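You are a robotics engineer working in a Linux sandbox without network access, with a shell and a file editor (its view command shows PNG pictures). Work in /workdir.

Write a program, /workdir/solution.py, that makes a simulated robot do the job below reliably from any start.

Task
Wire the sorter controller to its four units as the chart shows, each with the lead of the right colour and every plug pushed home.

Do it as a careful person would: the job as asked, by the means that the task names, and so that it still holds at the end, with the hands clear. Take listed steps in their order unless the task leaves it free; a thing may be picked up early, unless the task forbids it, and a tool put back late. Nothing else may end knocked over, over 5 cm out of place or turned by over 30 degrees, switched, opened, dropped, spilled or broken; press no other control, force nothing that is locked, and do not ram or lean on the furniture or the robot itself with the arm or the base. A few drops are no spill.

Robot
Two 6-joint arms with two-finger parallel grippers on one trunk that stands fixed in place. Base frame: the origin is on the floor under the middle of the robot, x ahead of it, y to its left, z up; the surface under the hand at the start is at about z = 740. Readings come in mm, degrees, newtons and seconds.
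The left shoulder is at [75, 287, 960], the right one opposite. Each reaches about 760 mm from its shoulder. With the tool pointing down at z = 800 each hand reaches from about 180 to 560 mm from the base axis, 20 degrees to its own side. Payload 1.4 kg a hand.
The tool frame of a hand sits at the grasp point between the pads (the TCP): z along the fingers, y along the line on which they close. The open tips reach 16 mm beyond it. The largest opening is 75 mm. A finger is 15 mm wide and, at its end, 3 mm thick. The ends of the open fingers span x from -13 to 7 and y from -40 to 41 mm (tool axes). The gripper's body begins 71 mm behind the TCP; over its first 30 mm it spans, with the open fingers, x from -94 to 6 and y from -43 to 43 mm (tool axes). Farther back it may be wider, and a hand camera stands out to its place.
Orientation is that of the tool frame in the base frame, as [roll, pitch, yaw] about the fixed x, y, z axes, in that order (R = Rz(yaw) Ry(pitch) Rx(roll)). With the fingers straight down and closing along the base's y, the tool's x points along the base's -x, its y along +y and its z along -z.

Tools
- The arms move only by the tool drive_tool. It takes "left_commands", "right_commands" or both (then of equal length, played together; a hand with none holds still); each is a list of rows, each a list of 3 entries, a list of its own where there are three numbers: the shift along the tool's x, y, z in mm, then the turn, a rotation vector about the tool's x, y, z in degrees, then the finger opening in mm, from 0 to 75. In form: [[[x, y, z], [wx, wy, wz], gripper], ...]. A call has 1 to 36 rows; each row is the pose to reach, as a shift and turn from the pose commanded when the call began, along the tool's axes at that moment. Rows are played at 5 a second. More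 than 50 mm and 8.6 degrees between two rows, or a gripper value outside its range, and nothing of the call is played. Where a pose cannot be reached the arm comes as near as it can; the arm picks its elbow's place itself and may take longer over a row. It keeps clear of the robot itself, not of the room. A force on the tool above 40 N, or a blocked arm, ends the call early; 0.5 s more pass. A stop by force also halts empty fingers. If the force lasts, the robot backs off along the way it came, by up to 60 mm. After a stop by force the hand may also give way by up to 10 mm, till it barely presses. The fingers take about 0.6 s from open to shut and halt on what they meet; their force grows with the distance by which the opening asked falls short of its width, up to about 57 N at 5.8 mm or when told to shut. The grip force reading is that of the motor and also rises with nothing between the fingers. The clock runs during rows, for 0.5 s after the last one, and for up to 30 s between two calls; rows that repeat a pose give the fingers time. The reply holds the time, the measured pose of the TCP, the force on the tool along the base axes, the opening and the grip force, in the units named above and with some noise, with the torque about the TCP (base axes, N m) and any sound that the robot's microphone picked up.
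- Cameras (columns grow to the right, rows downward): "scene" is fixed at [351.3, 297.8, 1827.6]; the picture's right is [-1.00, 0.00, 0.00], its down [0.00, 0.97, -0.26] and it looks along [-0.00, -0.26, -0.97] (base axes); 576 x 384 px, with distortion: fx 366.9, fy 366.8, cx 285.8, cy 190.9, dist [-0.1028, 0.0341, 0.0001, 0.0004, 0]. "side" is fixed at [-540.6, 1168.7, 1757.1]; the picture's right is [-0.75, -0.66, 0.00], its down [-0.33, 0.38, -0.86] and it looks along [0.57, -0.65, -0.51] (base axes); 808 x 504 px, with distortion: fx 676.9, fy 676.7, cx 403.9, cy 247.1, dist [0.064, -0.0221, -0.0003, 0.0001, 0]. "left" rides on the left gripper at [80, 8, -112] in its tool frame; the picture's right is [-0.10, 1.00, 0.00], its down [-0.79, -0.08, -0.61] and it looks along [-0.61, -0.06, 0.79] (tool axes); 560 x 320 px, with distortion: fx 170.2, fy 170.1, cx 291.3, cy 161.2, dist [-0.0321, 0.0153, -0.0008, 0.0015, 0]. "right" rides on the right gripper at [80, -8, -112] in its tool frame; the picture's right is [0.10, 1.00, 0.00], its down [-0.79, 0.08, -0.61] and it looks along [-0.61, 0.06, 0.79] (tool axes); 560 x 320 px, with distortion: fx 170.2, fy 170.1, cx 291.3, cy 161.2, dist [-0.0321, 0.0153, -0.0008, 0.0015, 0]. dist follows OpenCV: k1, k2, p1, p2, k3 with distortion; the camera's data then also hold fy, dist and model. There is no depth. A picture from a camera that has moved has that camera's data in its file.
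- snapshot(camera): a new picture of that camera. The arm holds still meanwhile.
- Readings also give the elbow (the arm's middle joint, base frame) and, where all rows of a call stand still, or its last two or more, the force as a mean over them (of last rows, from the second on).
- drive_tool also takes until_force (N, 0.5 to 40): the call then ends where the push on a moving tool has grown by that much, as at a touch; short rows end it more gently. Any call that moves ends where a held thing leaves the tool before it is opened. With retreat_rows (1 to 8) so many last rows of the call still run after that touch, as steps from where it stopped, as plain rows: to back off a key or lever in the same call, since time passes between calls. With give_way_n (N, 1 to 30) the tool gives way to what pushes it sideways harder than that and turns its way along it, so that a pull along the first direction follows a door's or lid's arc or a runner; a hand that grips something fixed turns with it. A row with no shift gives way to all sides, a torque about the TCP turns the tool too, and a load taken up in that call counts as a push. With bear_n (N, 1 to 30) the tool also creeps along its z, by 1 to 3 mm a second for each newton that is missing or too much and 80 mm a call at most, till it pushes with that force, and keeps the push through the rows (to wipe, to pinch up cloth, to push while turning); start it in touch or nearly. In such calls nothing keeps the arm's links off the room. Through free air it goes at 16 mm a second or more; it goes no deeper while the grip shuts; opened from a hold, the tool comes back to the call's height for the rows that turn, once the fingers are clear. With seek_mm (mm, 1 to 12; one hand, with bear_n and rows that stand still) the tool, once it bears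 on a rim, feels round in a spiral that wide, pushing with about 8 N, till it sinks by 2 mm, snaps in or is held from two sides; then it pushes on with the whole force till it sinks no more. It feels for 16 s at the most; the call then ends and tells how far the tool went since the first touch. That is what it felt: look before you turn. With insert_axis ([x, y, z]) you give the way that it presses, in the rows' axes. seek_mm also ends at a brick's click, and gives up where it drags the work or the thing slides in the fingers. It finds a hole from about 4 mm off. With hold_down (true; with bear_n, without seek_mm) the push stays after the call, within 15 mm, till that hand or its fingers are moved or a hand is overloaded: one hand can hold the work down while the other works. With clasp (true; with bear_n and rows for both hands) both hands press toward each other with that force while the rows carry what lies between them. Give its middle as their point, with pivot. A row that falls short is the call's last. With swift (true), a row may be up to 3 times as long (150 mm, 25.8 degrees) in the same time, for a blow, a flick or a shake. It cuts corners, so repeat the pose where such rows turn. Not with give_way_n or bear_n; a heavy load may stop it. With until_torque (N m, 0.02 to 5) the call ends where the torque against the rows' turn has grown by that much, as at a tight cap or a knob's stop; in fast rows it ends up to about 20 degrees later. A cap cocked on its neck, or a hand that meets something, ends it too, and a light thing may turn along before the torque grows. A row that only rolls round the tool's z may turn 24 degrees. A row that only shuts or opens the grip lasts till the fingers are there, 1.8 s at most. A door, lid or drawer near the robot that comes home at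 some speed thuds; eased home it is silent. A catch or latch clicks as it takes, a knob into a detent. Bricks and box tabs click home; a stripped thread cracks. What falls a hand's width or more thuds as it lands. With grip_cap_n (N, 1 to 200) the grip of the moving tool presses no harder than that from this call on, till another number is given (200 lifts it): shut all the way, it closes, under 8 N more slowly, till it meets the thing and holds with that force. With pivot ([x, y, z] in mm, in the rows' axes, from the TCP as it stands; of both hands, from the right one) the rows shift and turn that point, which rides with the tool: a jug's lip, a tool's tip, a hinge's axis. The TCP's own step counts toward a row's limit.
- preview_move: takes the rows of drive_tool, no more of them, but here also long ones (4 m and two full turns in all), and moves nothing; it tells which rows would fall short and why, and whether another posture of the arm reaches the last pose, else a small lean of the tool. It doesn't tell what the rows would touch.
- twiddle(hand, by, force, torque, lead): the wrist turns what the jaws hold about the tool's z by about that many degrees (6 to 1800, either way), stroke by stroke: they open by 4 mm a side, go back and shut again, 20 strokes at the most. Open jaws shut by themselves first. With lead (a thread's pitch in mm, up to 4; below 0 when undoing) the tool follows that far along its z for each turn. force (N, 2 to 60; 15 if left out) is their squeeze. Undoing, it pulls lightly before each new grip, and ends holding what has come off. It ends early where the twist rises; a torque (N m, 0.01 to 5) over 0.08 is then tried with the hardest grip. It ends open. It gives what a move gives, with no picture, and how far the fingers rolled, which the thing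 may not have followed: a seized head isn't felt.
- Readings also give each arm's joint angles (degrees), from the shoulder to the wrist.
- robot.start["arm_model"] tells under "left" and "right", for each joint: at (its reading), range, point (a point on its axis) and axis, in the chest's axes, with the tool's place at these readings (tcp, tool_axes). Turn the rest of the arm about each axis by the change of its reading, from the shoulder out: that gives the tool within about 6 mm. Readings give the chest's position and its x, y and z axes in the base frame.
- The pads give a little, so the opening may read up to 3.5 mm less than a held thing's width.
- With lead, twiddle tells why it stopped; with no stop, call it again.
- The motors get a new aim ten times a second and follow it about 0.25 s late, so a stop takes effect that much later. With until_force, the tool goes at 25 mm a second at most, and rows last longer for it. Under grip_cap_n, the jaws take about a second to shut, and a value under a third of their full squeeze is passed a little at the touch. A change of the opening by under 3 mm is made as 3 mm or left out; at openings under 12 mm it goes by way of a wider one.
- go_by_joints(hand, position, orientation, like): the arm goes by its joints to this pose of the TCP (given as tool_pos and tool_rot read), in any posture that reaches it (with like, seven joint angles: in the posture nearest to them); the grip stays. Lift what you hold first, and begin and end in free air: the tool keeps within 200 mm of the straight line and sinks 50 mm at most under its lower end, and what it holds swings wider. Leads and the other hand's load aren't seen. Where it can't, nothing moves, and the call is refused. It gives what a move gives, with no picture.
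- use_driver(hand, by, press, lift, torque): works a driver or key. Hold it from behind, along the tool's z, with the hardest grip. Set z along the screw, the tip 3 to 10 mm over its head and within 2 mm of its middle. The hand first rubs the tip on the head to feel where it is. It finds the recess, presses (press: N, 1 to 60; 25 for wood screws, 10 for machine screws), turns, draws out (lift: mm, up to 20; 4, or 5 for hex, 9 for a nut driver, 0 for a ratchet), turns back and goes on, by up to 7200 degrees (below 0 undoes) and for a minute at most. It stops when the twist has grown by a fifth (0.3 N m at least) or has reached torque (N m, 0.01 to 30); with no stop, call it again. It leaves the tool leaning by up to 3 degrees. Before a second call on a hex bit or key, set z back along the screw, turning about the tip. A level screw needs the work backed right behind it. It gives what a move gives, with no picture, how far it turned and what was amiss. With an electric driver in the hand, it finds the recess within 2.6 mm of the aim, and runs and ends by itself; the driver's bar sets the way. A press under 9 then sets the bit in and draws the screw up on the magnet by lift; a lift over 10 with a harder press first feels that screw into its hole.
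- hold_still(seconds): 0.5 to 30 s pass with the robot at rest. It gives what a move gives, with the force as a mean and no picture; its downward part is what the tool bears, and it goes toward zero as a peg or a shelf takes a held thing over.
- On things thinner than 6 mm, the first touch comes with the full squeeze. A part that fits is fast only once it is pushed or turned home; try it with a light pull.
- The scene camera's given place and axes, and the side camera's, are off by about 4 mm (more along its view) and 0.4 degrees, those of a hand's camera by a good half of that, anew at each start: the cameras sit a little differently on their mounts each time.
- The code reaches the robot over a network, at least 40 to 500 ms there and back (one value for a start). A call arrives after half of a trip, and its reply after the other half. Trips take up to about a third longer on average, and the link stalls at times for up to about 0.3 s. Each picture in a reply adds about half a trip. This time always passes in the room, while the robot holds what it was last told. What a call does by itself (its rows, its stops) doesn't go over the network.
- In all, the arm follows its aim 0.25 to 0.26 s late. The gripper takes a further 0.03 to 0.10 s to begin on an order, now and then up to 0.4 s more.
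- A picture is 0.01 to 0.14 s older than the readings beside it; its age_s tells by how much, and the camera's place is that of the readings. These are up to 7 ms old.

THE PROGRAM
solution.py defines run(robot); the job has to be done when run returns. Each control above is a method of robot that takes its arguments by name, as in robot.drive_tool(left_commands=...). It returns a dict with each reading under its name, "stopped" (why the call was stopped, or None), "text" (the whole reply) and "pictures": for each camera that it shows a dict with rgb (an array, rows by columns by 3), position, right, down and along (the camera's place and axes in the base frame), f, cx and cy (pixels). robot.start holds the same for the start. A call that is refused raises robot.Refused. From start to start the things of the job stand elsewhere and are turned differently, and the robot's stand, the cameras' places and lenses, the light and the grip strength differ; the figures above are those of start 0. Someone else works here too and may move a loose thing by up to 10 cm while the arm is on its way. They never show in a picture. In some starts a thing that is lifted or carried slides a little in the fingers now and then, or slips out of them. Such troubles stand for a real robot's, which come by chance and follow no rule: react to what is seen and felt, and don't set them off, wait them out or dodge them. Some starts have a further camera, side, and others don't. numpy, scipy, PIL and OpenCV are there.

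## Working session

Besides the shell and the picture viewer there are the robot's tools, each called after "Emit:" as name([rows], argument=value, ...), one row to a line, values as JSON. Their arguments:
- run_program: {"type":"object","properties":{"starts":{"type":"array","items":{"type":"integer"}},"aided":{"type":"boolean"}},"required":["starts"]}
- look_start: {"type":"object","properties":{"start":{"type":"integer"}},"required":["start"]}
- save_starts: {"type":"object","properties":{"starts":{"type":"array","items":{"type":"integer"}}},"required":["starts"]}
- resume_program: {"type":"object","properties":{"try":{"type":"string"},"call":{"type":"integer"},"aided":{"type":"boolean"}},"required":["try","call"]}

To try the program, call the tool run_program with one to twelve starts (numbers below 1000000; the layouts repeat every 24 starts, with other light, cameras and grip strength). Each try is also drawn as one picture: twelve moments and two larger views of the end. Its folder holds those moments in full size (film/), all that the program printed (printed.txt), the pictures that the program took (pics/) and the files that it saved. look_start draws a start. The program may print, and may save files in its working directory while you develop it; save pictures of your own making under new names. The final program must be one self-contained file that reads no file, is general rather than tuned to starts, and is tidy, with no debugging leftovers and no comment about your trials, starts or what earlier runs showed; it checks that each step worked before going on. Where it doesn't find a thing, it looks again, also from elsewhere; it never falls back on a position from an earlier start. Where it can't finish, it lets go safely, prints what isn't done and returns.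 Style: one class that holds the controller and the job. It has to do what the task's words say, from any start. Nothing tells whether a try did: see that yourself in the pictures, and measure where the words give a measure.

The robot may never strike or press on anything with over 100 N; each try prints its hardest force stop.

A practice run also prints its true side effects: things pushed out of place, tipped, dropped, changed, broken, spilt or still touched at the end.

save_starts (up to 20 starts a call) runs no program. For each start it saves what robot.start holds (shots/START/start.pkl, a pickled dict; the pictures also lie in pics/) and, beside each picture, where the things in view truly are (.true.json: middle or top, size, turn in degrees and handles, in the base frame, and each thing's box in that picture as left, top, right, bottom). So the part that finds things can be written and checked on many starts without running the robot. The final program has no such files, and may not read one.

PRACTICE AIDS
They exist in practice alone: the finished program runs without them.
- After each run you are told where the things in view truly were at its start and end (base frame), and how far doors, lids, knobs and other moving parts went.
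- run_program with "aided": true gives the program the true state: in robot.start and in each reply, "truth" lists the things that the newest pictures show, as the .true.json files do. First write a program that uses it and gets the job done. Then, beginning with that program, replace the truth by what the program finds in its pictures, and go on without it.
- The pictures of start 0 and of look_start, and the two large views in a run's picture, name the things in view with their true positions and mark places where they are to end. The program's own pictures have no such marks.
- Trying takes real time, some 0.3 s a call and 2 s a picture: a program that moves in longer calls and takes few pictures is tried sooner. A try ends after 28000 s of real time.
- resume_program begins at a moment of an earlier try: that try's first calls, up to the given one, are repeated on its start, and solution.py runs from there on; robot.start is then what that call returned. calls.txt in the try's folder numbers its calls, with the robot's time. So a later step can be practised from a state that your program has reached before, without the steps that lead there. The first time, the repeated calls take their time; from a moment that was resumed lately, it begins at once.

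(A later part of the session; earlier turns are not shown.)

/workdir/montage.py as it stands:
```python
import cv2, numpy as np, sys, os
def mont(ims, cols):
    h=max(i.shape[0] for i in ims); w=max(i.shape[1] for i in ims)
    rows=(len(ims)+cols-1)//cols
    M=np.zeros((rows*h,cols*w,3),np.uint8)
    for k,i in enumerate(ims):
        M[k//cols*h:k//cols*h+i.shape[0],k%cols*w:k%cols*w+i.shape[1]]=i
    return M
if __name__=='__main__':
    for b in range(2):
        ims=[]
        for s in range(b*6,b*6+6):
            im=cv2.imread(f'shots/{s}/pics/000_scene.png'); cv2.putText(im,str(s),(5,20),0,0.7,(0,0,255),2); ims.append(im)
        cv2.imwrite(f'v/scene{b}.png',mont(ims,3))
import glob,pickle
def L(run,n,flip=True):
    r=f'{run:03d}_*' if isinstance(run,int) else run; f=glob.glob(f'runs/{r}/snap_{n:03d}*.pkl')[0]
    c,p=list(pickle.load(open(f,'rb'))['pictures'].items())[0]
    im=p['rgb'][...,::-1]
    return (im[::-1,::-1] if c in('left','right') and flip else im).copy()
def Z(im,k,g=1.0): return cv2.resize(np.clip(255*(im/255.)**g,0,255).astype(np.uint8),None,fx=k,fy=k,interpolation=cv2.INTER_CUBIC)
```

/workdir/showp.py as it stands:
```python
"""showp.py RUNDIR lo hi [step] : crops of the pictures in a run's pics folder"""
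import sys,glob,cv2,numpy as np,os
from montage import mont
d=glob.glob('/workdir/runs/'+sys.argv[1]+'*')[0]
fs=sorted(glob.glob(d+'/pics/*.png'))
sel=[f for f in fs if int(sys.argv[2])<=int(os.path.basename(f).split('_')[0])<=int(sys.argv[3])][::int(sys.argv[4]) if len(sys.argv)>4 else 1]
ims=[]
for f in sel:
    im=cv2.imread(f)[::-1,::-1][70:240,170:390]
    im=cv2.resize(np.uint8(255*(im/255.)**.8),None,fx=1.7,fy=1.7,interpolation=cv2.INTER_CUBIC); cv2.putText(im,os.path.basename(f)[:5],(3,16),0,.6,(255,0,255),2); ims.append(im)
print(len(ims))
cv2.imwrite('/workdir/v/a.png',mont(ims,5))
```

```bash
cd /workdir && md5sum solution.py v/final_028.py && ls runs/069_start191/film && python3 - <<'E'
import cv2,glob,numpy as np
from montage import mont
ims=[]
for d in sorted(glob.glob('runs/069_start*')):
    fs=sorted(glob.glob(d+'/pics/*.png'))
    # the last six hand pictures are the look along the row: outer left, middle, outer right
    row=[]
    last=fs[-6:]
    for f in (last[0],last[2],last[5]):
        im=cv2.imread(f)[::-1,::-1][130:260,170:390]
        im=cv2.resize(np.uint8(255*(im/255.)**.8),None,fx=1.35,fy=1.35,interpolation=cv2.INTER_CUBIC)
        row.append(im)
    im=np.hstack(row); cv2.putText(im,d[-3:],(3,18),0,.7,(255,0,255),2); ims.append(im)
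cv2.imwrite('v/a.png',mont(ims,2))
E
cat t_endgap.py
```

```text
3f672659a31424666842838f21e159ff  solution.py
3f672659a31424666842838f21e159ff  v/final_028.py
00_0s.png
01_21s.png
02_57s.png
03_80s.png
04_110s.png
05_159s.png
06_211s.png
07_292s.png
08_369s.png
09_465s.png
10_639s.png
11_694s.png
"""t_endgap.py RUNDIR [n] : measures the seated plugs in the last n hand pictures of a run"""
import sys,glob,json,os,cv2,numpy as np,importlib.util
from types import SimpleNamespace
from scipy.spatial.transform import Rotation
spec=importlib.util.spec_from_file_location('s','/workdir/v/final_026.py'); m=importlib.util.module_from_spec(spec); spec.loader.exec_module(m)
S=m.SorterWiring
def load(f,s):
    p=json.load(open(f[:-4]+'.json')); rgb=cv2.imread(f)[...,::-1]
    p['rgb']=rgb
    s.robot=SimpleNamespace(snapshot=lambda camera:{'pictures':{camera:p}})
    return s.take('x')
def measure(d,rowxy,files,want=None):
    s=S.__new__(S); s.row=S.pose((rowxy[0],rowxy[1],740.))
    out=[]
    for f in files:
        v=load(f,s)
        v.pose=np.linalg.inv(s.row)@v.pose
        sg=1 if 'left' in f else -1
        T=np.eye(4); T[:3,:3]=Rotation.from_matrix(np.array([[-.1*sg,1,0],[-.79,-.08*sg,-.61],[-.61,-.06*sg,.79]]).T).as_matrix(); T[:3,3]=(80,8*sg,-112)
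        parts=[(S.FINGER+(0,37.5,0))*(1,side,1) for side in (1,-1)]+[s.grid((-90,10),(-50,50),(-130,-100,-58))]
        for part in parts: s.paint(v.free,s.project(v,s.apply(np.linalg.inv(T),part)),0.0)
        v.free=cv2.erode(v.free,np.ones((9,9)),borderValue=0.0)
        v.unblocked=v.free.copy()
        s.sort_colours(v,s.bench_mask(v))
        guess=v.pose; tcp=(guess@np.linalg.inv(T))[:3,3]
        prior=np.diag([.05,.05,.05,10,10,10])**2
        found=s.fit(v,s.row_edges,np.linalg.inv(guess),prior,(6,4,3,2,1.5))
        if found.agree<.86: found=s.search_row(v,guess,tcp,prior,found)
        for _ in range(3):
            f2=s.fit(v,s.row_edges,found.pose,prior,(4,3,2,1.5))
            if f2.agree>=found.agree-.01: found=f2
        v.pose=np.linalg.inv(found.pose); s.mark_white(v); s.mark_crossings(v)
        res={}
        for k,y in S.SOCKETS.items():
            if abs(y-v.pose[1,3])<110 and (not want or k in want):
                res[k]=s.measure_seat(v,k)
        out.append((os.path.basename(f),found.agree,v.pose[:3,3].round(0),res,v))
    return out
if __name__=='__main__':
    d=glob.glob('/workdir/runs/'+sys.argv[1]+'*')[0]
    fs=sorted(glob.glob(d+'/pics/*_left.png')+glob.glob(d+'/pics/*_right.png'))
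    lo=int(sys.argv[4]) if len(sys.argv)>4 else 0
    fs=[f for f in fs if int(os.path.basename(f)[:3])>=lo]
    for n,a,p,res,v in measure(d,(float(sys.argv[2]),float(sys.argv[3])),fs):
        print(n,'%.2f'%a,p,{k:'%.2f/%.2f'%r[:2] for k,r in res.items() if r[1]>.5})
```

View /workdir/v/a.png

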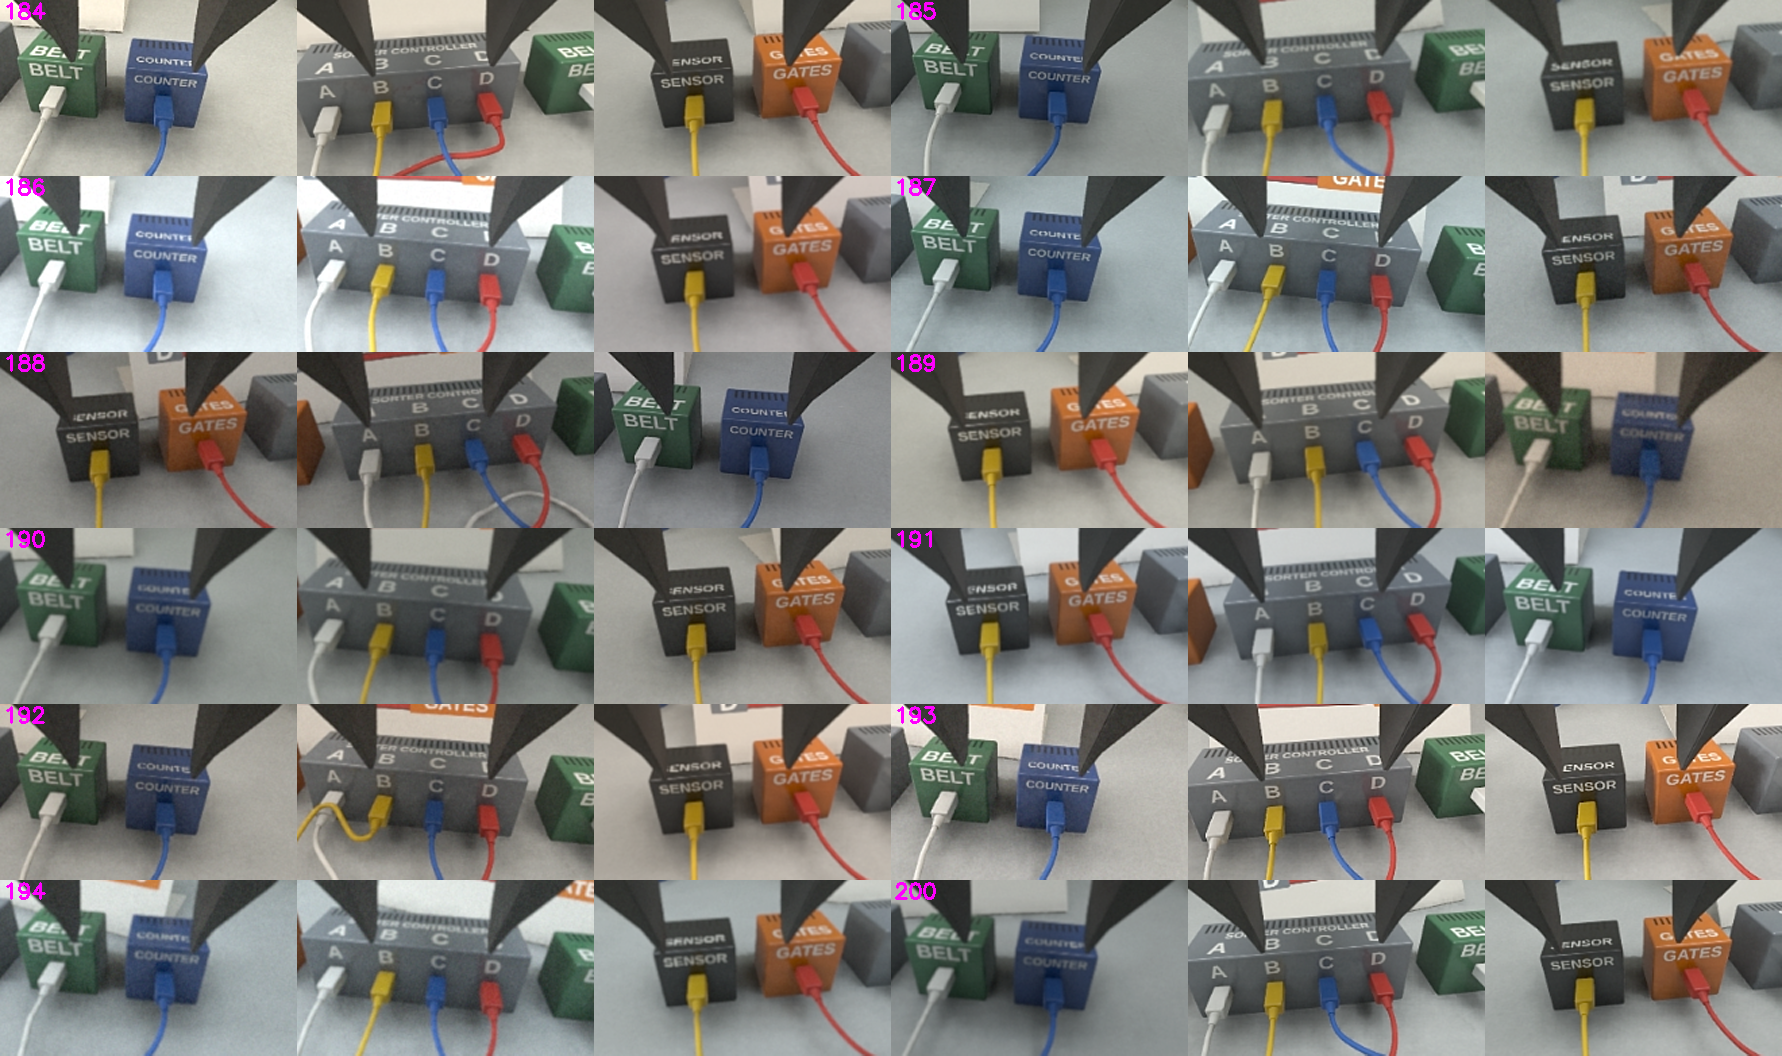

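View /workdir/runs/069_start191/film.png

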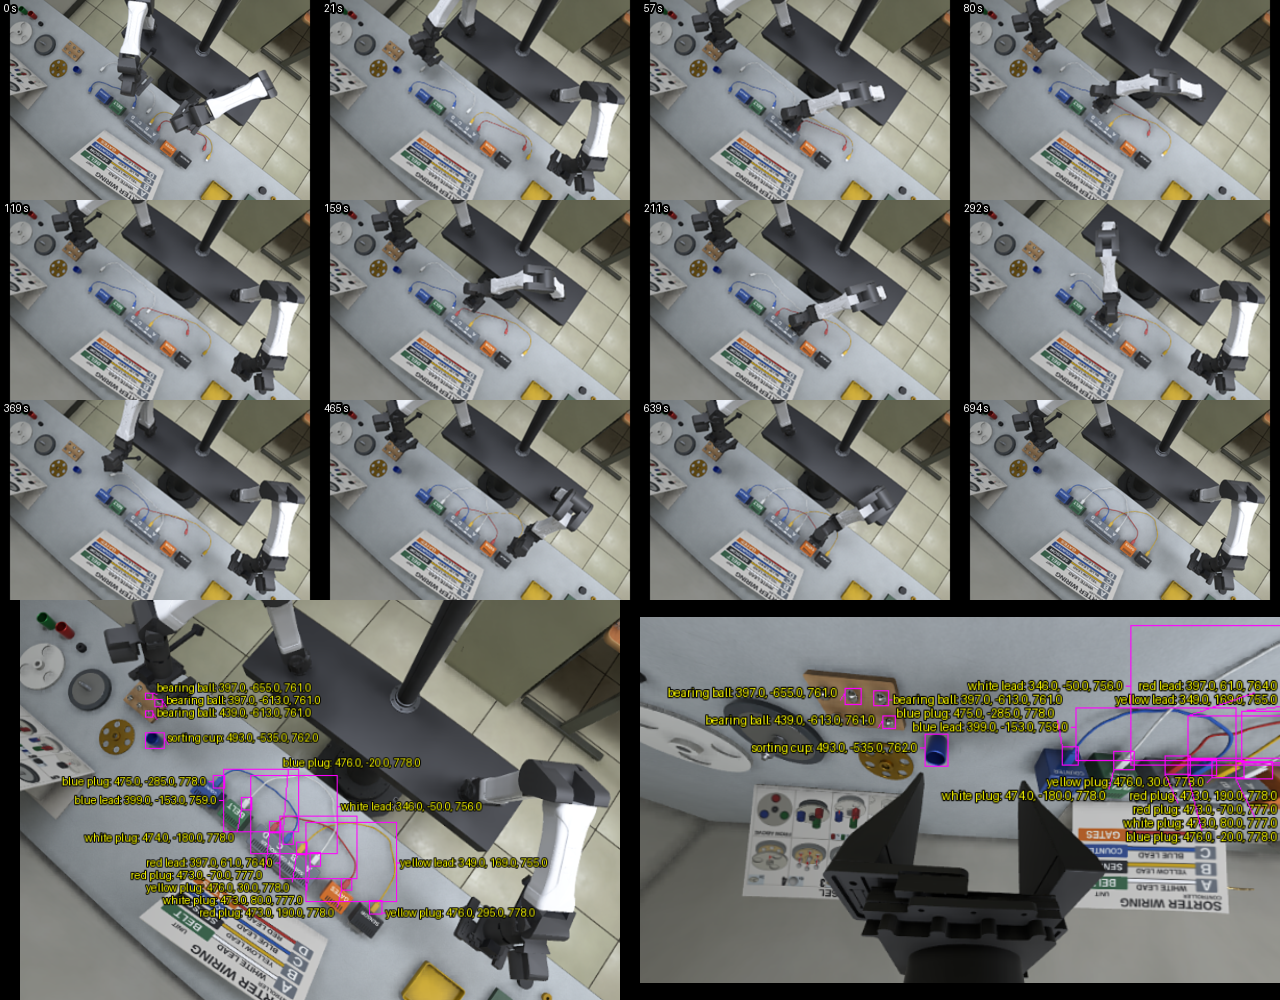

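```bash
cd /workdir && for s in 190 194 200; do echo "== $s"; awk '{d=$2-p; p=$2; printf "%s:%s%.1f ", $1, substr($4,1,1), d} END{print ""}' runs/069_start$s/calls.txt | grep -oE "([0-9]+:[ds][0-9.]+ ){12}[0-9]+:g[0-9.]+ "; done; md5sum solution.py
```

```text
== 190
198:d2.5 199:s0.3 200:d2.8 201:d1.5 202:s0.3 203:d2.2 204:s0.2 205:d2.4 206:s0.2 207:d1.7 208:s0.3 209:d3.5 210:g1.0 
== 194
143:d2.0 144:s0.1 145:d2.5 146:s0.1 147:d1.8 148:d1.1 149:s0.1 150:d4.5 151:s0.0 152:d1.7 153:d1.4 154:d2.4 155:g0.8 
== 200
113:d1.5 114:s0.3 115:d2.7 116:s0.3 117:d2.8 118:s0.2 119:d2.0 120:s0.3 121:d1.7 122:d1.6 123:s0.3 124:d4.0 125:g1.0 
3f672659a31424666842838f21e159ff  solution.py
```

Emit:
run_program(starts=[195,196,197,198,199,201,202,203,204,205,206,207], aided=false)

```text
start 195: the program ran to its end; ended at 673 s after 399 calls; force stops 1, the hardest at 40 N; side effects: none; picture: runs/070_start195/film.png
truly, at the start (base frame, mm): yellow lead middle [304.0, 208.0, 743.0]; yellow plug middle [350.0, 418.0, 747.0], turned -78.0 degrees; yellow plug middle [433.0, 37.0, 747.0], turned -78.0 degrees; red lead middle [355.0, 263.0, 743.0]; red plug middle [424.0, 405.0, 747.0], turned -93.0 degrees; red plug middle [411.0, 115.0, 747.0], turned -93.0 degrees; white lead middle [248.0, -222.0, 707.0]; white plug middle [294.0, -14.0, 755.0], turned -67.0 degrees; white plug middle [346.0, -398.0, 749.0], turned -84.0 degrees; blue lead middle [317.0, -152.0, 743.0]; blue plug middle [417.0, -29.0, 747.0], turned -105.0 degrees; blue plug middle [341.0, -309.0, 747.0], turned -105.0 degrees
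truly, at the end (base frame, mm): yellow lead middle [348.0, 167.0, 755.0]; yellow plug middle [476.0, 295.0, 778.0], turned -90.0 degrees; yellow plug middle [476.0, 30.0, 778.0], turned -90.0 degrees; red lead middle [394.0, 59.0, 767.0]; red plug middle [474.0, 190.0, 778.0], turned -90.0 degrees; red plug middle [474.0, -71.0, 778.0], turned -89.0 degrees; white lead middle [347.0, -49.0, 757.0]; white plug middle [474.0, 80.0, 778.0], turned -90.0 degrees; white plug middle [474.0, -180.0, 778.0], turned -90.0 degrees; blue lead middle [400.0, -153.0, 758.0]; blue plug middle [475.0, -20.0, 778.0], turned -90.0 degrees; blue plug middle [475.0, -285.0, 778.0], turned -90.0 degrees; bearing ball middle [397.0, -613.0, 761.0], turned -90.0 degrees; sorting cup middle [493.0, -535.0, 762.0], turned -90.0 degrees; bearing ball middle [439.0, -613.0, 761.0], turned -90.0 degrees; bearing ball middle [397.0, -655.0, 761.0], turned -90.0 degrees
All eight plugs are home.

start 196: the program ran to its end; ended at 773 s after 385 calls; force stops 0; side effects: none; picture: runs/070_start196/film.png
truly, at the start (base frame, mm): yellow lead middle [381.0, 174.0, 743.0]; yellow plug middle [494.0, 357.0, 747.0], turned -98.0 degrees; yellow plug middle [425.0, -31.0, 747.0], turned -98.0 degrees; red lead middle [331.0, 134.0, 744.0]; red plug middle [340.0, 292.0, 747.0], turned -70.0 degrees; red plug middle [437.0, 17.0, 747.0], turned -71.0 degrees; white lead middle [263.0, -258.0, 728.0]; white plug middle [379.0, -80.0, 747.0], turned -96.0 degrees; white plug middle [318.0, -466.0, 749.0], turned -104.0 degrees; blue lead middle [387.0, -294.0, 743.0]; blue plug middle [417.0, -138.0, 747.0], turned -77.0 degrees; blue plug middle [483.0, -420.0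, 747.0], turned -77.0 degrees
truly, at the end (base frame, mm): yellow lead middle [348.0, 122.0, 756.0]; yellow plug middle [476.0, 245.0, 778.0], turned -90.0 degrees; yellow plug middle [476.0, -20.0, 778.0], turned -90.0 degrees; red lead middle [393.0, 10.0, 769.0]; red plug middle [474.0, 140.0, 778.0], turned -90.0 degrees; red plug middle [474.0, -120.0, 778.0], turned -89.0 degrees; white lead middle [347.0, -105.0, 756.0]; white plug middle [474.0, 30.0, 778.0], turned -90.0 degrees; white plug middle [474.0, -230.0, 778.0], turned -89.0 degrees; blue lead middle [399.0, -203.0, 758.0]; blue plug middle [475.0, -70.0, 778.0], turned -90.0 degrees; blue plug middle [475.0, -335.0, 778.0], turned -90.0 degrees; sorting cup middle [493.0, -585.0, 762.0], turned -90.0 degrees; bearing ball middle [397.0, -663.0, 761.0], turned -90.0 degrees; bearing ball middle [439.0, -663.0, 761.0], turned -90.0 degrees; scrap tray middle [558.0, 530.0, 755.0], turned -90.0 degrees
All eight plugs are home.

start 197: the program ran to its end; ended at 679 s after 345 calls; force stops 0; side effects: none; picture: runs/070_start197/film.png
truly, at the start (base frame, mm): yellow lead middle [458.0, 245.0, 743.0]; yellow plug middle [589.0, 415.0, 747.0], turned -103.0 degrees; yellow plug middle [498.0, 43.0, 747.0], turned -97.0 degrees; red lead middle [408.0, 224.0, 744.0]; red plug middle [416.0, 380.0, 747.0], turned -72.0 degrees; red plug middle [513.0, 100.0, 747.0], turned -76.0 degrees; white lead middle [314.0, -193.0, 727.0]; white plug middle [396.0, 2.0, 748.0], turned -87.0 degrees; white plug middle [400.0, -387.0, 747.0], turned -92.0 degrees; blue lead middle [519.0, -259.0, 743.0]; blue plug middle [602.0, -125.0, 747.0], turned -99.0 degrees; blue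 plug middle [563.0, -412.0, 747.0], turned -98.0 degrees
truly, at the end (base frame, mm): yellow lead middle [407.0, 181.0, 756.0]; yellow plug middle [526.0, 295.0, 778.0], turned -89.0 degrees; yellow plug middle [525.0, 30.0, 778.0], turned -90.0 degrees; red lead middle [443.0, 59.0, 766.0]; red plug middle [524.0, 190.0, 778.0], turned -90.0 degrees; red plug middle [524.0, -70.0, 778.0], turned -90.0 degrees; white lead middle [397.0, -50.0, 757.0]; white plug middle [524.0, 80.0, 778.0], turned -90.0 degrees; white plug middle [524.0, -180.0, 778.0], turned -90.0 degrees; blue lead middle [449.0, -153.0, 759.0]; blue plug middle [526.0, -20.0, 778.0], turned -90.0 degrees; blue plug middle [525.0, -285.0, 778.0], turned -90.0 degrees; bearing ball middle [447.0, -613.0, 761.0], turned -90.0 degrees; bearing ball middle [489.0, -613.0, 761.0], turned -90.0 degrees; bearing ball middle [447.0, -655.0, 761.0], turned -90.0 degrees; sorting cup middle [543.0, -535.0, 762.0], turned -90.0 degrees
All eight plugs are home.

start 198: the program ran to its end; ended at 507 s after 341 calls; force stops 0; side effects: none; picture: runs/070_start198/film.png
truly, at the start (base frame, mm): yellow lead middle [382.0, 256.0, 744.0]; yellow plug middle [441.0, 459.0, 747.0], turned -84.0 degrees; yellow plug middle [493.0, 78.0, 747.0], turned -80.0 degrees; red lead middle [386.0, 250.0, 744.0]; red plug middle [447.0, 382.0, 747.0], turned -100.0 degrees; red plug middle [465.0, 120.0, 747.0], turned -79.0 degrees; white lead middle [315.0, -177.0, 729.0]; white plug middle [389.0, 21.0, 748.0], turned -85.0 degrees; white plug middle [410.0, -367.0, 747.0], turned -89.0 degrees; blue lead middle [408.0, -162.0, 743.0]; blue plug middle [495.0, -29.0, 747.0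], turned -99.0 degrees; blue plug middle [448.0, -315.0, 747.0], turned -99.0 degrees
truly, at the end (base frame, mm): yellow lead middle [433.0, 183.0, 754.0]; yellow plug middle [526.0, 345.0, 778.0], turned -90.0 degrees; yellow plug middle [526.0, 80.0, 778.0], turned -90.0 degrees; red lead middle [447.0, 113.0, 760.0]; red plug middle [524.0, 240.0, 778.0], turned -90.0 degrees; red plug middle [524.0, -20.0, 778.0], turned -91.0 degrees; white lead middle [397.0, 0.0, 756.0]; white plug middle [524.0, 130.0, 778.0], turned -90.0 degrees; white plug middle [524.0, -130.0, 778.0], turned -90.0 degrees; blue lead middle [449.0, -103.0, 758.0]; blue plug middle [526.0, 30.0, 778.0], turned -90.0 degrees; blue plug middle [525.0, -235.0, 778.0], turned -90.0 degrees; bearing ball middle [447.0, -563.0, 761.0], turned -90.0 degrees; bearing ball middle [447.0, -605.0, 761.0], turned -90.0 degrees; bearing ball middle [489.0, -563.0, 761.0], turned -90.0 degrees; bearing ball middle [489.0, -605.0, 761.0], turned -90.0 degrees
All eight plugs are home.

start 199: the program ran to its end; ended at 884 s after 498 calls; force stops 0; side effects: none; picture: runs/070_start199/film.png
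truly, at the start (base frame, mm): yellow lead middle [379.0, 231.0, 744.0]; yellow plug middle [496.0, 415.0, 747.0], turned -99.0 degrees; yellow plug middle [432.0, 31.0, 747.0], turned -99.0 degrees; red lead middle [357.0, 239.0, 743.0]; red plug middle [391.0, 393.0, 747.0], turned -79.0 degrees; red plug middle [446.0, 108.0, 747.0], turned -79.0 degrees; white lead middle [293.0, -195.0, 743.0]; white plug middle [412.0, -17.0, 747.0], turned -100.0 degrees; white plug middle [346.0, -402.0, 747.0], turned -100.0 degrees; blue lead middle [407.0, -260.0, 743.0]; blue plug middle [430.0, -103.0, 747.0], turned -74.0 degrees; blue plug middle [509.0, -382.0, 747.0], turned -74.0 degrees
truly, at the end (base frame, mm): yellow lead middle [350.0, 153.0, 755.0]; yellow plug middle [475.0, 295.0, 778.0], turned -90.0 degrees; yellow plug middle [475.0, 30.0, 778.0], turned -90.0 degrees; red lead middle [462.0, -23.0, 792.0]; red plug middle [428.0, 119.0, 750.0], turned -116.0 degrees; red plug middle [473.0, -70.0, 777.0], turned 90.0 degrees; white lead middle [352.0, -21.0, 751.0]; white plug middle [449.0, 81.0, 747.0], turned -133.0 degrees; white plug middle [474.0, -180.0, 778.0], turned -90.0 degrees; blue lead middle [400.0, -154.0, 758.0]; blue plug middle [475.0, -20.0, 778.0], turned -90.0 degrees; blue plug middle [475.0, -285.0, 778.0], turned -88.0 degrees; bearing ball middle [397.0, -613.0, 761.0], turned -90.0 degrees; sorting cup middle [493.0, -535.0, 762.0], turned -90.0 degrees; bearing ball middle [439.0, -613.0, 761.0], turned -90.0 degrees; bearing ball middle [397.0, -655.0, 761.0], turned -90.0 degrees
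Not plugged home: GATES, A

start 201: the program ran to its end; ended at 665 s after 384 calls; force stops 0; side effects: none; picture: runs/070_start201/film.png
truly, at the start (base frame, mm): yellow lead middle [267.0, 246.0, 736.0]; yellow plug middle [391.0, 420.0, 747.0], turned -101.0 degrees; yellow plug middle [316.0, 36.0, 748.0], turned -102.0 degrees; red lead middle [379.0, 222.0, 743.0]; red plug middle [416.0, 375.0, 747.0], turned -80.0 degrees; red plug middle [465.0, 89.0, 747.0], turned -80.0 degrees; white lead middle [354.0, -214.0, 743.0]; white plug middle [429.0, -8.0, 747.0], turned -85.0 degrees; white plug middle [463.0, -396.0, 747.0], turned -85.0 degrees; blue lead middle [269.0, -158.0, 742.0]; blue plug middle [312.0, -6.0, 747.0], turned -82.0 degrees; blue plug middle [354.0, -293.0, 747.0], turned -82.0 degrees
truly, at the end (base frame, mm): yellow lead middle [348.0, 164.0, 755.0]; yellow plug middle [476.0, 295.0, 778.0], turned -90.0 degrees; yellow plug middle [476.0, 30.0, 778.0], turned -90.0 degrees; red lead middle [394.0, 63.0, 767.0]; red plug middle [474.0, 190.0, 778.0], turned -91.0 degrees; red plug middle [474.0, -70.0, 778.0], turned -90.0 degrees; white lead middle [376.0, -87.0, 763.0]; white plug middle [474.0, 80.0, 778.0], turned -90.0 degrees; white plug middle [474.0, -180.0, 778.0], turned -90.0 degrees; blue lead middle [396.0, -150.0, 764.0]; blue plug middle [475.0, -20.0, 778.0], turned -90.0 degrees; blue plug middle [475.0, -285.0, 778.0], turned -90.0 degrees; bearing ball middle [397.0, -613.0, 761.0], turned -90.0 degrees; sorting cup middle [493.0, -535.0, 762.0], turned -90.0 degrees; bearing ball middle [439.0, -613.0, 761.0], turned -90.0 degrees; bearing ball middle [397.0, -655.0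, 761.0], turned -90.0 degrees
All eight plugs are home.

start 202: the program ran to its end; ended at 771 s after 472 calls; force stops 0; side effects: none; picture: runs/070_start202/film.png
truly, at the start (base frame, mm): yellow lead middle [331.0, 230.0, 744.0]; yellow plug middle [403.0, 431.0, 747.0], turned -85.0 degrees; yellow plug middle [434.0, 43.0, 747.0], turned -87.0 degrees; red lead middle [330.0, 236.0, 744.0]; red plug middle [407.0, 376.0, 747.0], turned -94.0 degrees; red plug middle [376.0, 84.0, 748.0], turned -97.0 degrees; white lead middle [399.0, -203.0, 743.0]; white plug middle [450.0, 4.0, 747.0], turned -80.0 degrees; white plug middle [520.0, -380.0, 747.0], turned -80.0 degrees; blue lead middle [369.0, -274.0, 744.0]; blue plug middle [436.0, -131.0, 747.0], turned -92.0 degrees; blue plug middle [431.0, -420.0, 747.0], turned -91.0 degrees
truly, at the end (base frame, mm): yellow lead middle [380.0, 179.0, 760.0]; yellow plug middle [476.0, 295.0, 778.0], turned -90.0 degrees; yellow plug middle [475.0, 30.0, 778.0], turned -89.0 degrees; red lead middle [397.0, 61.0, 761.0]; red plug middle [474.0, 190.0, 778.0], turned -91.0 degrees; red plug middle [474.0, -70.0, 778.0], turned -89.0 degrees; white lead middle [358.0, -66.0, 761.0]; white plug middle [474.0, 80.0, 778.0], turned -91.0 degrees; white plug middle [474.0, -180.0, 778.0], turned -89.0 degrees; blue lead middle [396.0, -152.0, 766.0]; blue plug middle [476.0, -20.0, 778.0], turned -90.0 degrees; blue plug middle [476.0, -285.0, 778.0], turned -90.0 degrees; bearing ball middle [397.0, -613.0, 761.0], turned -90.0 degrees; bearing ball middle [439.0, -613.0, 761.0], turned -90.0 degrees; sorting cup middle [493.0, -535.0, 762.0], turned -90.0 degrees; bearing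 ball middle [397.0, -655.0, 761.0], turned -90.0 degrees
All eight plugs are home.

start 203: the program ran to its end; ended at 674 s after 385 calls; force stops 0; side effects: none; picture: runs/070_start203/film.png
truly, at the start (base frame, mm): yellow lead middle [408.0, 293.0, 743.0]; yellow plug middle [548.0, 458.0, 747.0], turned -105.0 degrees; yellow plug middle [437.0, 84.0, 747.0], turned -103.0 degrees; red lead middle [313.0, 262.0, 743.0]; red plug middle [356.0, 413.0, 747.0], turned -82.0 degrees; red plug middle [396.0, 129.0, 747.0], turned -80.0 degrees; white lead middle [313.0, -185.0, 745.0]; white plug middle [392.0, -6.0, 747.0], turned -99.0 degrees; white plug middle [401.0, -366.0, 747.0], turned -80.0 degrees; blue lead middle [304.0, -95.0, 744.0]; blue plug middle [343.0, 48.0, 747.0], turned -89.0 degrees; blue plug middle [399.0, -206.0, 747.0], turned -66.0 degrees
truly, at the end (base frame, mm): yellow lead middle [348.0, 214.0, 754.0]; yellow plug middle [476.0, 345.0, 778.0], turned -90.0 degrees; yellow plug middle [476.0, 80.0, 778.0], turned -90.0 degrees; red lead middle [394.0, 110.0, 765.0]; red plug middle [474.0, 240.0, 778.0], turned -90.0 degrees; red plug middle [474.0, -20.0, 778.0], turned -90.0 degrees; white lead middle [387.0, -27.0, 758.0]; white plug middle [474.0, 130.0, 778.0], turned -90.0 degrees; white plug middle [474.0, -130.0, 778.0], turned -89.0 degrees; blue lead middle [399.0, -102.0, 758.0]; blue plug middle [476.0, 30.0, 778.0], turned -90.0 degrees; blue plug middle [475.0, -235.0, 778.0], turned -90.0 degrees; bearing ball middle [397.0, -563.0, 761.0], turned -90.0 degrees; bearing ball middle [439.0, -563.0, 761.0], turned -90.0 degrees; bearing ball middle [397.0, -605.0, 761.0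], turned -90.0 degrees; sorting cup middle [493.0, -485.0, 762.0], turned -90.0 degrees
All eight plugs are home.

start 204: the program ran to its end; ended at 623 s after 342 calls; force stops 0; side effects: none; picture: runs/070_start204/film.png
truly, at the start (base frame, mm): yellow lead middle [305.0, 224.0, 717.0]; yellow plug middle [398.0, 406.0, 749.0], turned -92.0 degrees; yellow plug middle [382.0, 33.0, 749.0], turned -95.0 degrees; red lead middle [410.0, 169.0, 743.0]; red plug middle [439.0, 324.0, 747.0], turned -77.0 degrees; red plug middle [504.0, 41.0, 747.0], turned -77.0 degrees; white lead middle [338.0, -176.0, 743.0]; white plug middle [455.0, -2.0, 747.0], turned -102.0 degrees; white plug middle [398.0, -380.0, 747.0], turned -97.0 degrees; blue lead middle [421.0, -234.0, 743.0]; blue plug middle [482.0, -88.0, 747.0], turned -89.0 degrees; blue plug middle [489.0, -378.0, 747.0], turned -89.0 degrees
truly, at the end (base frame, mm): yellow lead middle [398.0, 161.0, 757.0]; yellow plug middle [526.0, 295.0, 778.0], turned -90.0 degrees; yellow plug middle [526.0, 30.0, 778.0], turned -90.0 degrees; red lead middle [448.0, 59.0, 760.0]; red plug middle [524.0, 190.0, 778.0], turned -90.0 degrees; red plug middle [524.0, -70.0, 778.0], turned -89.0 degrees; white lead middle [397.0, -50.0, 756.0]; white plug middle [524.0, 80.0, 778.0], turned -91.0 degrees; white plug middle [524.0, -180.0, 778.0], turned -89.0 degrees; blue lead middle [450.0, -153.0, 758.0]; blue plug middle [525.0, -20.0, 778.0], turned -90.0 degrees; blue plug middle [525.0, -285.0, 778.0], turned -89.0 degrees; bearing ball middle [447.0, -613.0, 761.0], turned -90.0 degrees; bearing ball middle [489.0, -613.0, 761.0], turned -90.0 degrees; bearing ball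 middle [447.0, -655.0, 761.0], turned -90.0 degrees; sorting cup middle [543.0, -535.0, 762.0], turned -90.0 degrees
All eight plugs are home.

start 205: the program ran to its end; ended at 572 s after 361 calls; force stops 0; side effects: none; picture: runs/070_start205/film.png
truly, at the start (base frame, mm): yellow lead middle [364.0, 241.0, 744.0]; yellow plug middle [466.0, 428.0, 747.0], turned -94.0 degrees; yellow plug middle [445.0, 39.0, 747.0], turned -95.0 degrees; red lead middle [395.0, 250.0, 743.0]; red plug middle [515.0, 353.0, 747.0], turned -116.0 degrees; red plug middle [390.0, 97.0, 748.0], turned -111.0 degrees; white lead middle [296.0, -212.0, 743.0]; white plug middle [375.0, -14.0, 747.0], turned -88.0 degrees; white plug middle [392.0, -404.0, 747.0], turned -88.0 degrees; blue lead middle [327.0, -240.0, 743.0]; blue plug middle [350.0, -83.0, 747.0], turned -74.0 degrees; blue plug middle [428.0, -362.0, 747.0], turned -74.0 degrees
truly, at the end (base frame, mm): yellow lead middle [348.0, 162.0, 756.0]; yellow plug middle [476.0, 295.0, 778.0], turned -90.0 degrees; yellow plug middle [476.0, 30.0, 778.0], turned -90.0 degrees; red lead middle [397.0, 59.0, 759.0]; red plug middle [474.0, 190.0, 777.0], turned -90.0 degrees; red plug middle [474.0, -70.0, 778.0], turned -89.0 degrees; white lead middle [347.0, -50.0, 757.0]; white plug middle [474.0, 80.0, 778.0], turned -90.0 degrees; white plug middle [474.0, -180.0, 778.0], turned -89.0 degrees; blue lead middle [400.0, -153.0, 758.0]; blue plug middle [475.0, -20.0, 778.0], turned -90.0 degrees; blue plug middle [475.0, -285.0, 778.0], turned -90.0 degrees; bearing ball middle [397.0, -613.0, 761.0], turned -90.0 degrees; sorting cup middle [493.0, -535.0, 762.0], turned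 -90.0 degrees; bearing ball middle [439.0, -613.0, 761.0], turned -90.0 degrees; bearing ball middle [397.0, -655.0, 761.0], turned -90.0 degrees
All eight plugs are home.

start 206: the program ran to its end; ended at 553 s after 380 calls; force stops 1, the hardest at 40 N; side effects: none; picture: runs/070_start206/film.png
truly, at the start (base frame, mm): yellow lead middle [311.0, 210.0, 743.0]; yellow plug middle [384.0, 411.0, 747.0], turned -85.0 degrees; yellow plug middle [415.0, 22.0, 747.0], turned -85.0 degrees; red lead middle [468.0, 325.0, 743.0]; red plug middle [583.0, 432.0, 747.0], turned -114.0 degrees; red plug middle [466.0, 167.0, 747.0], turned -114.0 degrees; white lead middle [336.0, -221.0, 743.0]; white plug middle [443.0, -36.0, 747.0], turned -96.0 degrees; white plug middle [403.0, -424.0, 747.0], turned -96.0 degrees; blue lead middle [364.0, -241.0, 743.0]; blue plug middle [428.0, -96.0, 747.0], turned -90.0 degrees; blue plug middle [428.0, -386.0, 747.0], turned -90.0 degrees; bearing ball middle [397.0, -613.0, 761.0], turned -90.0 degrees; bearing ball middle [439.0, -613.0, 761.0], turned -90.0 degrees; bearing ball middle [397.0, -655.0, 761.0], turned -90.0 degrees; sorting cup middle [493.0, -535.0, 762.0], turned -90.0 degrees
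truly, at the end (base frame, mm): yellow lead middle [348.0, 163.0, 755.0]; yellow plug middle [476.0, 295.0, 778.0], turned -90.0 degrees; yellow plug middle [476.0, 30.0, 778.0], turned -90.0 degrees; red lead middle [394.0, 59.0, 770.0]; red plug middle [474.0, 190.0, 778.0], turned -90.0 degrees; red plug middle [473.0, -71.0, 778.0], turned -87.0 degrees; white lead middle [347.0, -54.0, 756.0]; white plug middle [474.0, 80.0, 778.0], turned -90.0 degrees; white plug middle [474.0, -181.0, 778.0], turned -89.0 degrees; blue lead middle [400.0, -153.0, 759.0]; blue plug middle [475.0, -20.0, 778.0], turned -90.0 degrees; blue plug middle [475.0, -285.0, 778.0], turned -90.0 degrees; bearing ball middle [397.0, -613.0, 761.0], turned -90.0 degrees; sorting cup middle [493.0, -535.0, 762.0], turned -90.0 degrees; bearing ball middle [439.0, -613.0, 761.0], turned -90.0 degrees; bearing ball middle [397.0, -655.0, 761.0], turned -90.0 degrees
All eight plugs are home.

start 207: the program ran to its end; ended at 768 s after 414 calls; force stops 0; side effects: none; picture: runs/070_start207/film.png
truly, at the start (base frame, mm): yellow lead middle [260.0, 245.0, 720.0]; yellow plug middle [369.0, 421.0, 747.0], turned -98.0 degrees; yellow plug middle [311.0, 32.0, 751.0], turned -113.0 degrees; red lead middle [336.0, 225.0, 743.0]; red plug middle [384.0, 376.0, 747.0], turned -84.0 degrees; red plug middle [414.0, 87.0, 747.0], turned -84.0 degrees; white lead middle [392.0, -161.0, 743.0]; white plug middle [457.0, 43.0, 747.0], turned -84.0 degrees; white plug middle [500.0, -345.0, 747.0], turned -84.0 degrees; blue lead middle [312.0, -173.0, 743.0]; blue plug middle [400.0, -41.0, 747.0], turned -100.0 degrees; blue plug middle [351.0, -327.0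, 747.0], turned -100.0 degrees
truly, at the end (base frame, mm): yellow lead middle [348.0, 161.0, 757.0]; yellow plug middle [476.0, 295.0, 778.0], turned -90.0 degrees; yellow plug middle [475.0, 30.0, 778.0], turned -90.0 degrees; red lead middle [393.0, 60.0, 766.0]; red plug middle [474.0, 190.0, 778.0], turned -90.0 degrees; red plug middle [474.0, -70.0, 778.0], turned -90.0 degrees; white lead middle [349.0, -61.0, 755.0]; white plug middle [474.0, 80.0, 778.0], turned -90.0 degrees; white plug middle [474.0, -180.0, 778.0], turned -90.0 degrees; blue lead middle [399.0, -153.0, 758.0]; blue plug middle [476.0, -20.0, 778.0], turned -90.0 degrees; blue plug middle [475.0, -285.0, 778.0], turned -90.0 degrees; bearing ball middle [397.0, -613.0, 761.0], turned -90.0 degrees; sorting cup middle [493.0, -535.0, 762.0], turned -90.0 degrees; bearing ball middle [439.0, -613.0, 761.0], turned -90.0 degrees; bearing ball middle [397.0, -655.0, 761.0], turned -90.0 degrees
All eight plugs are home.
```

```bash
cd /workdir && ls runs/070_start199/pics | grep png | sed 's/.png//' | tr '\n' ' ' && python3 showp.py 070_start199 4 270 2 && cp v/a.png v/a1.png && python3 showp.py 070_start199 271 600 2 && cp v/a.png v/a2.png
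```

```text
000_left 000_right 000_scene 000_side 001_scene 005_left 007_left 011_right 014_right 018_left 021_left 024_left 026_left 029_left 031_left 033_left 044_left 046_left 050_left 052_left 055_left 057_left 060_left 062_left 074_right 078_left 082_left 084_left 087_left 089_left 091_left 094_left 096_left 099_left 108_left 111_left 113_left 115_left 117_left 121_right 123_right 127_left 129_left 133_right 136_right 138_right 140_right 143_right 145_right 147_right 158_right 160_right 164_left 167_left 169_left 179_left 182_left 185_right 187_right 190_right 193_right 195_right 197_right 199_right 201_right 211_right 215_right 217_right 224_right 227_right 229_right 232_right 234_right 236_right 239_right 242_right 244_right 253_right 256_left 259_right 263_right 265_right 271_right 277_right 279_right 282_left 285_left 287_left 290_left 292_left 294_left 296_left 305_left 307_left 309_left 311_left 314_left 316_left 319_left 324_left 326_left 328_left 333_left 337_left 339_left 341_left 343_left 345_left 347_left 356_left 358_left 361_right 363_right 367_left 370_left 372_left 380_left 385_left 387_left 389_left 391_left 394_right 398_right 400_right 402_right 405_right 407_right 409_right 419_right 422_right 424_right 432_right 434_right 437_right 439_right 442_right 444_right 446_right 448_right 457_right 460_right 462_right 465_right 472_right 474_right 477_right 479_right 481_right 483_right 485_right 487_right 497_right 500_left 502_left 504_left 511_left 515_left 517_left 526_left 528_left 530_left 533_left 535_left 537_left 546_left 548_left 550_left 39
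43
```

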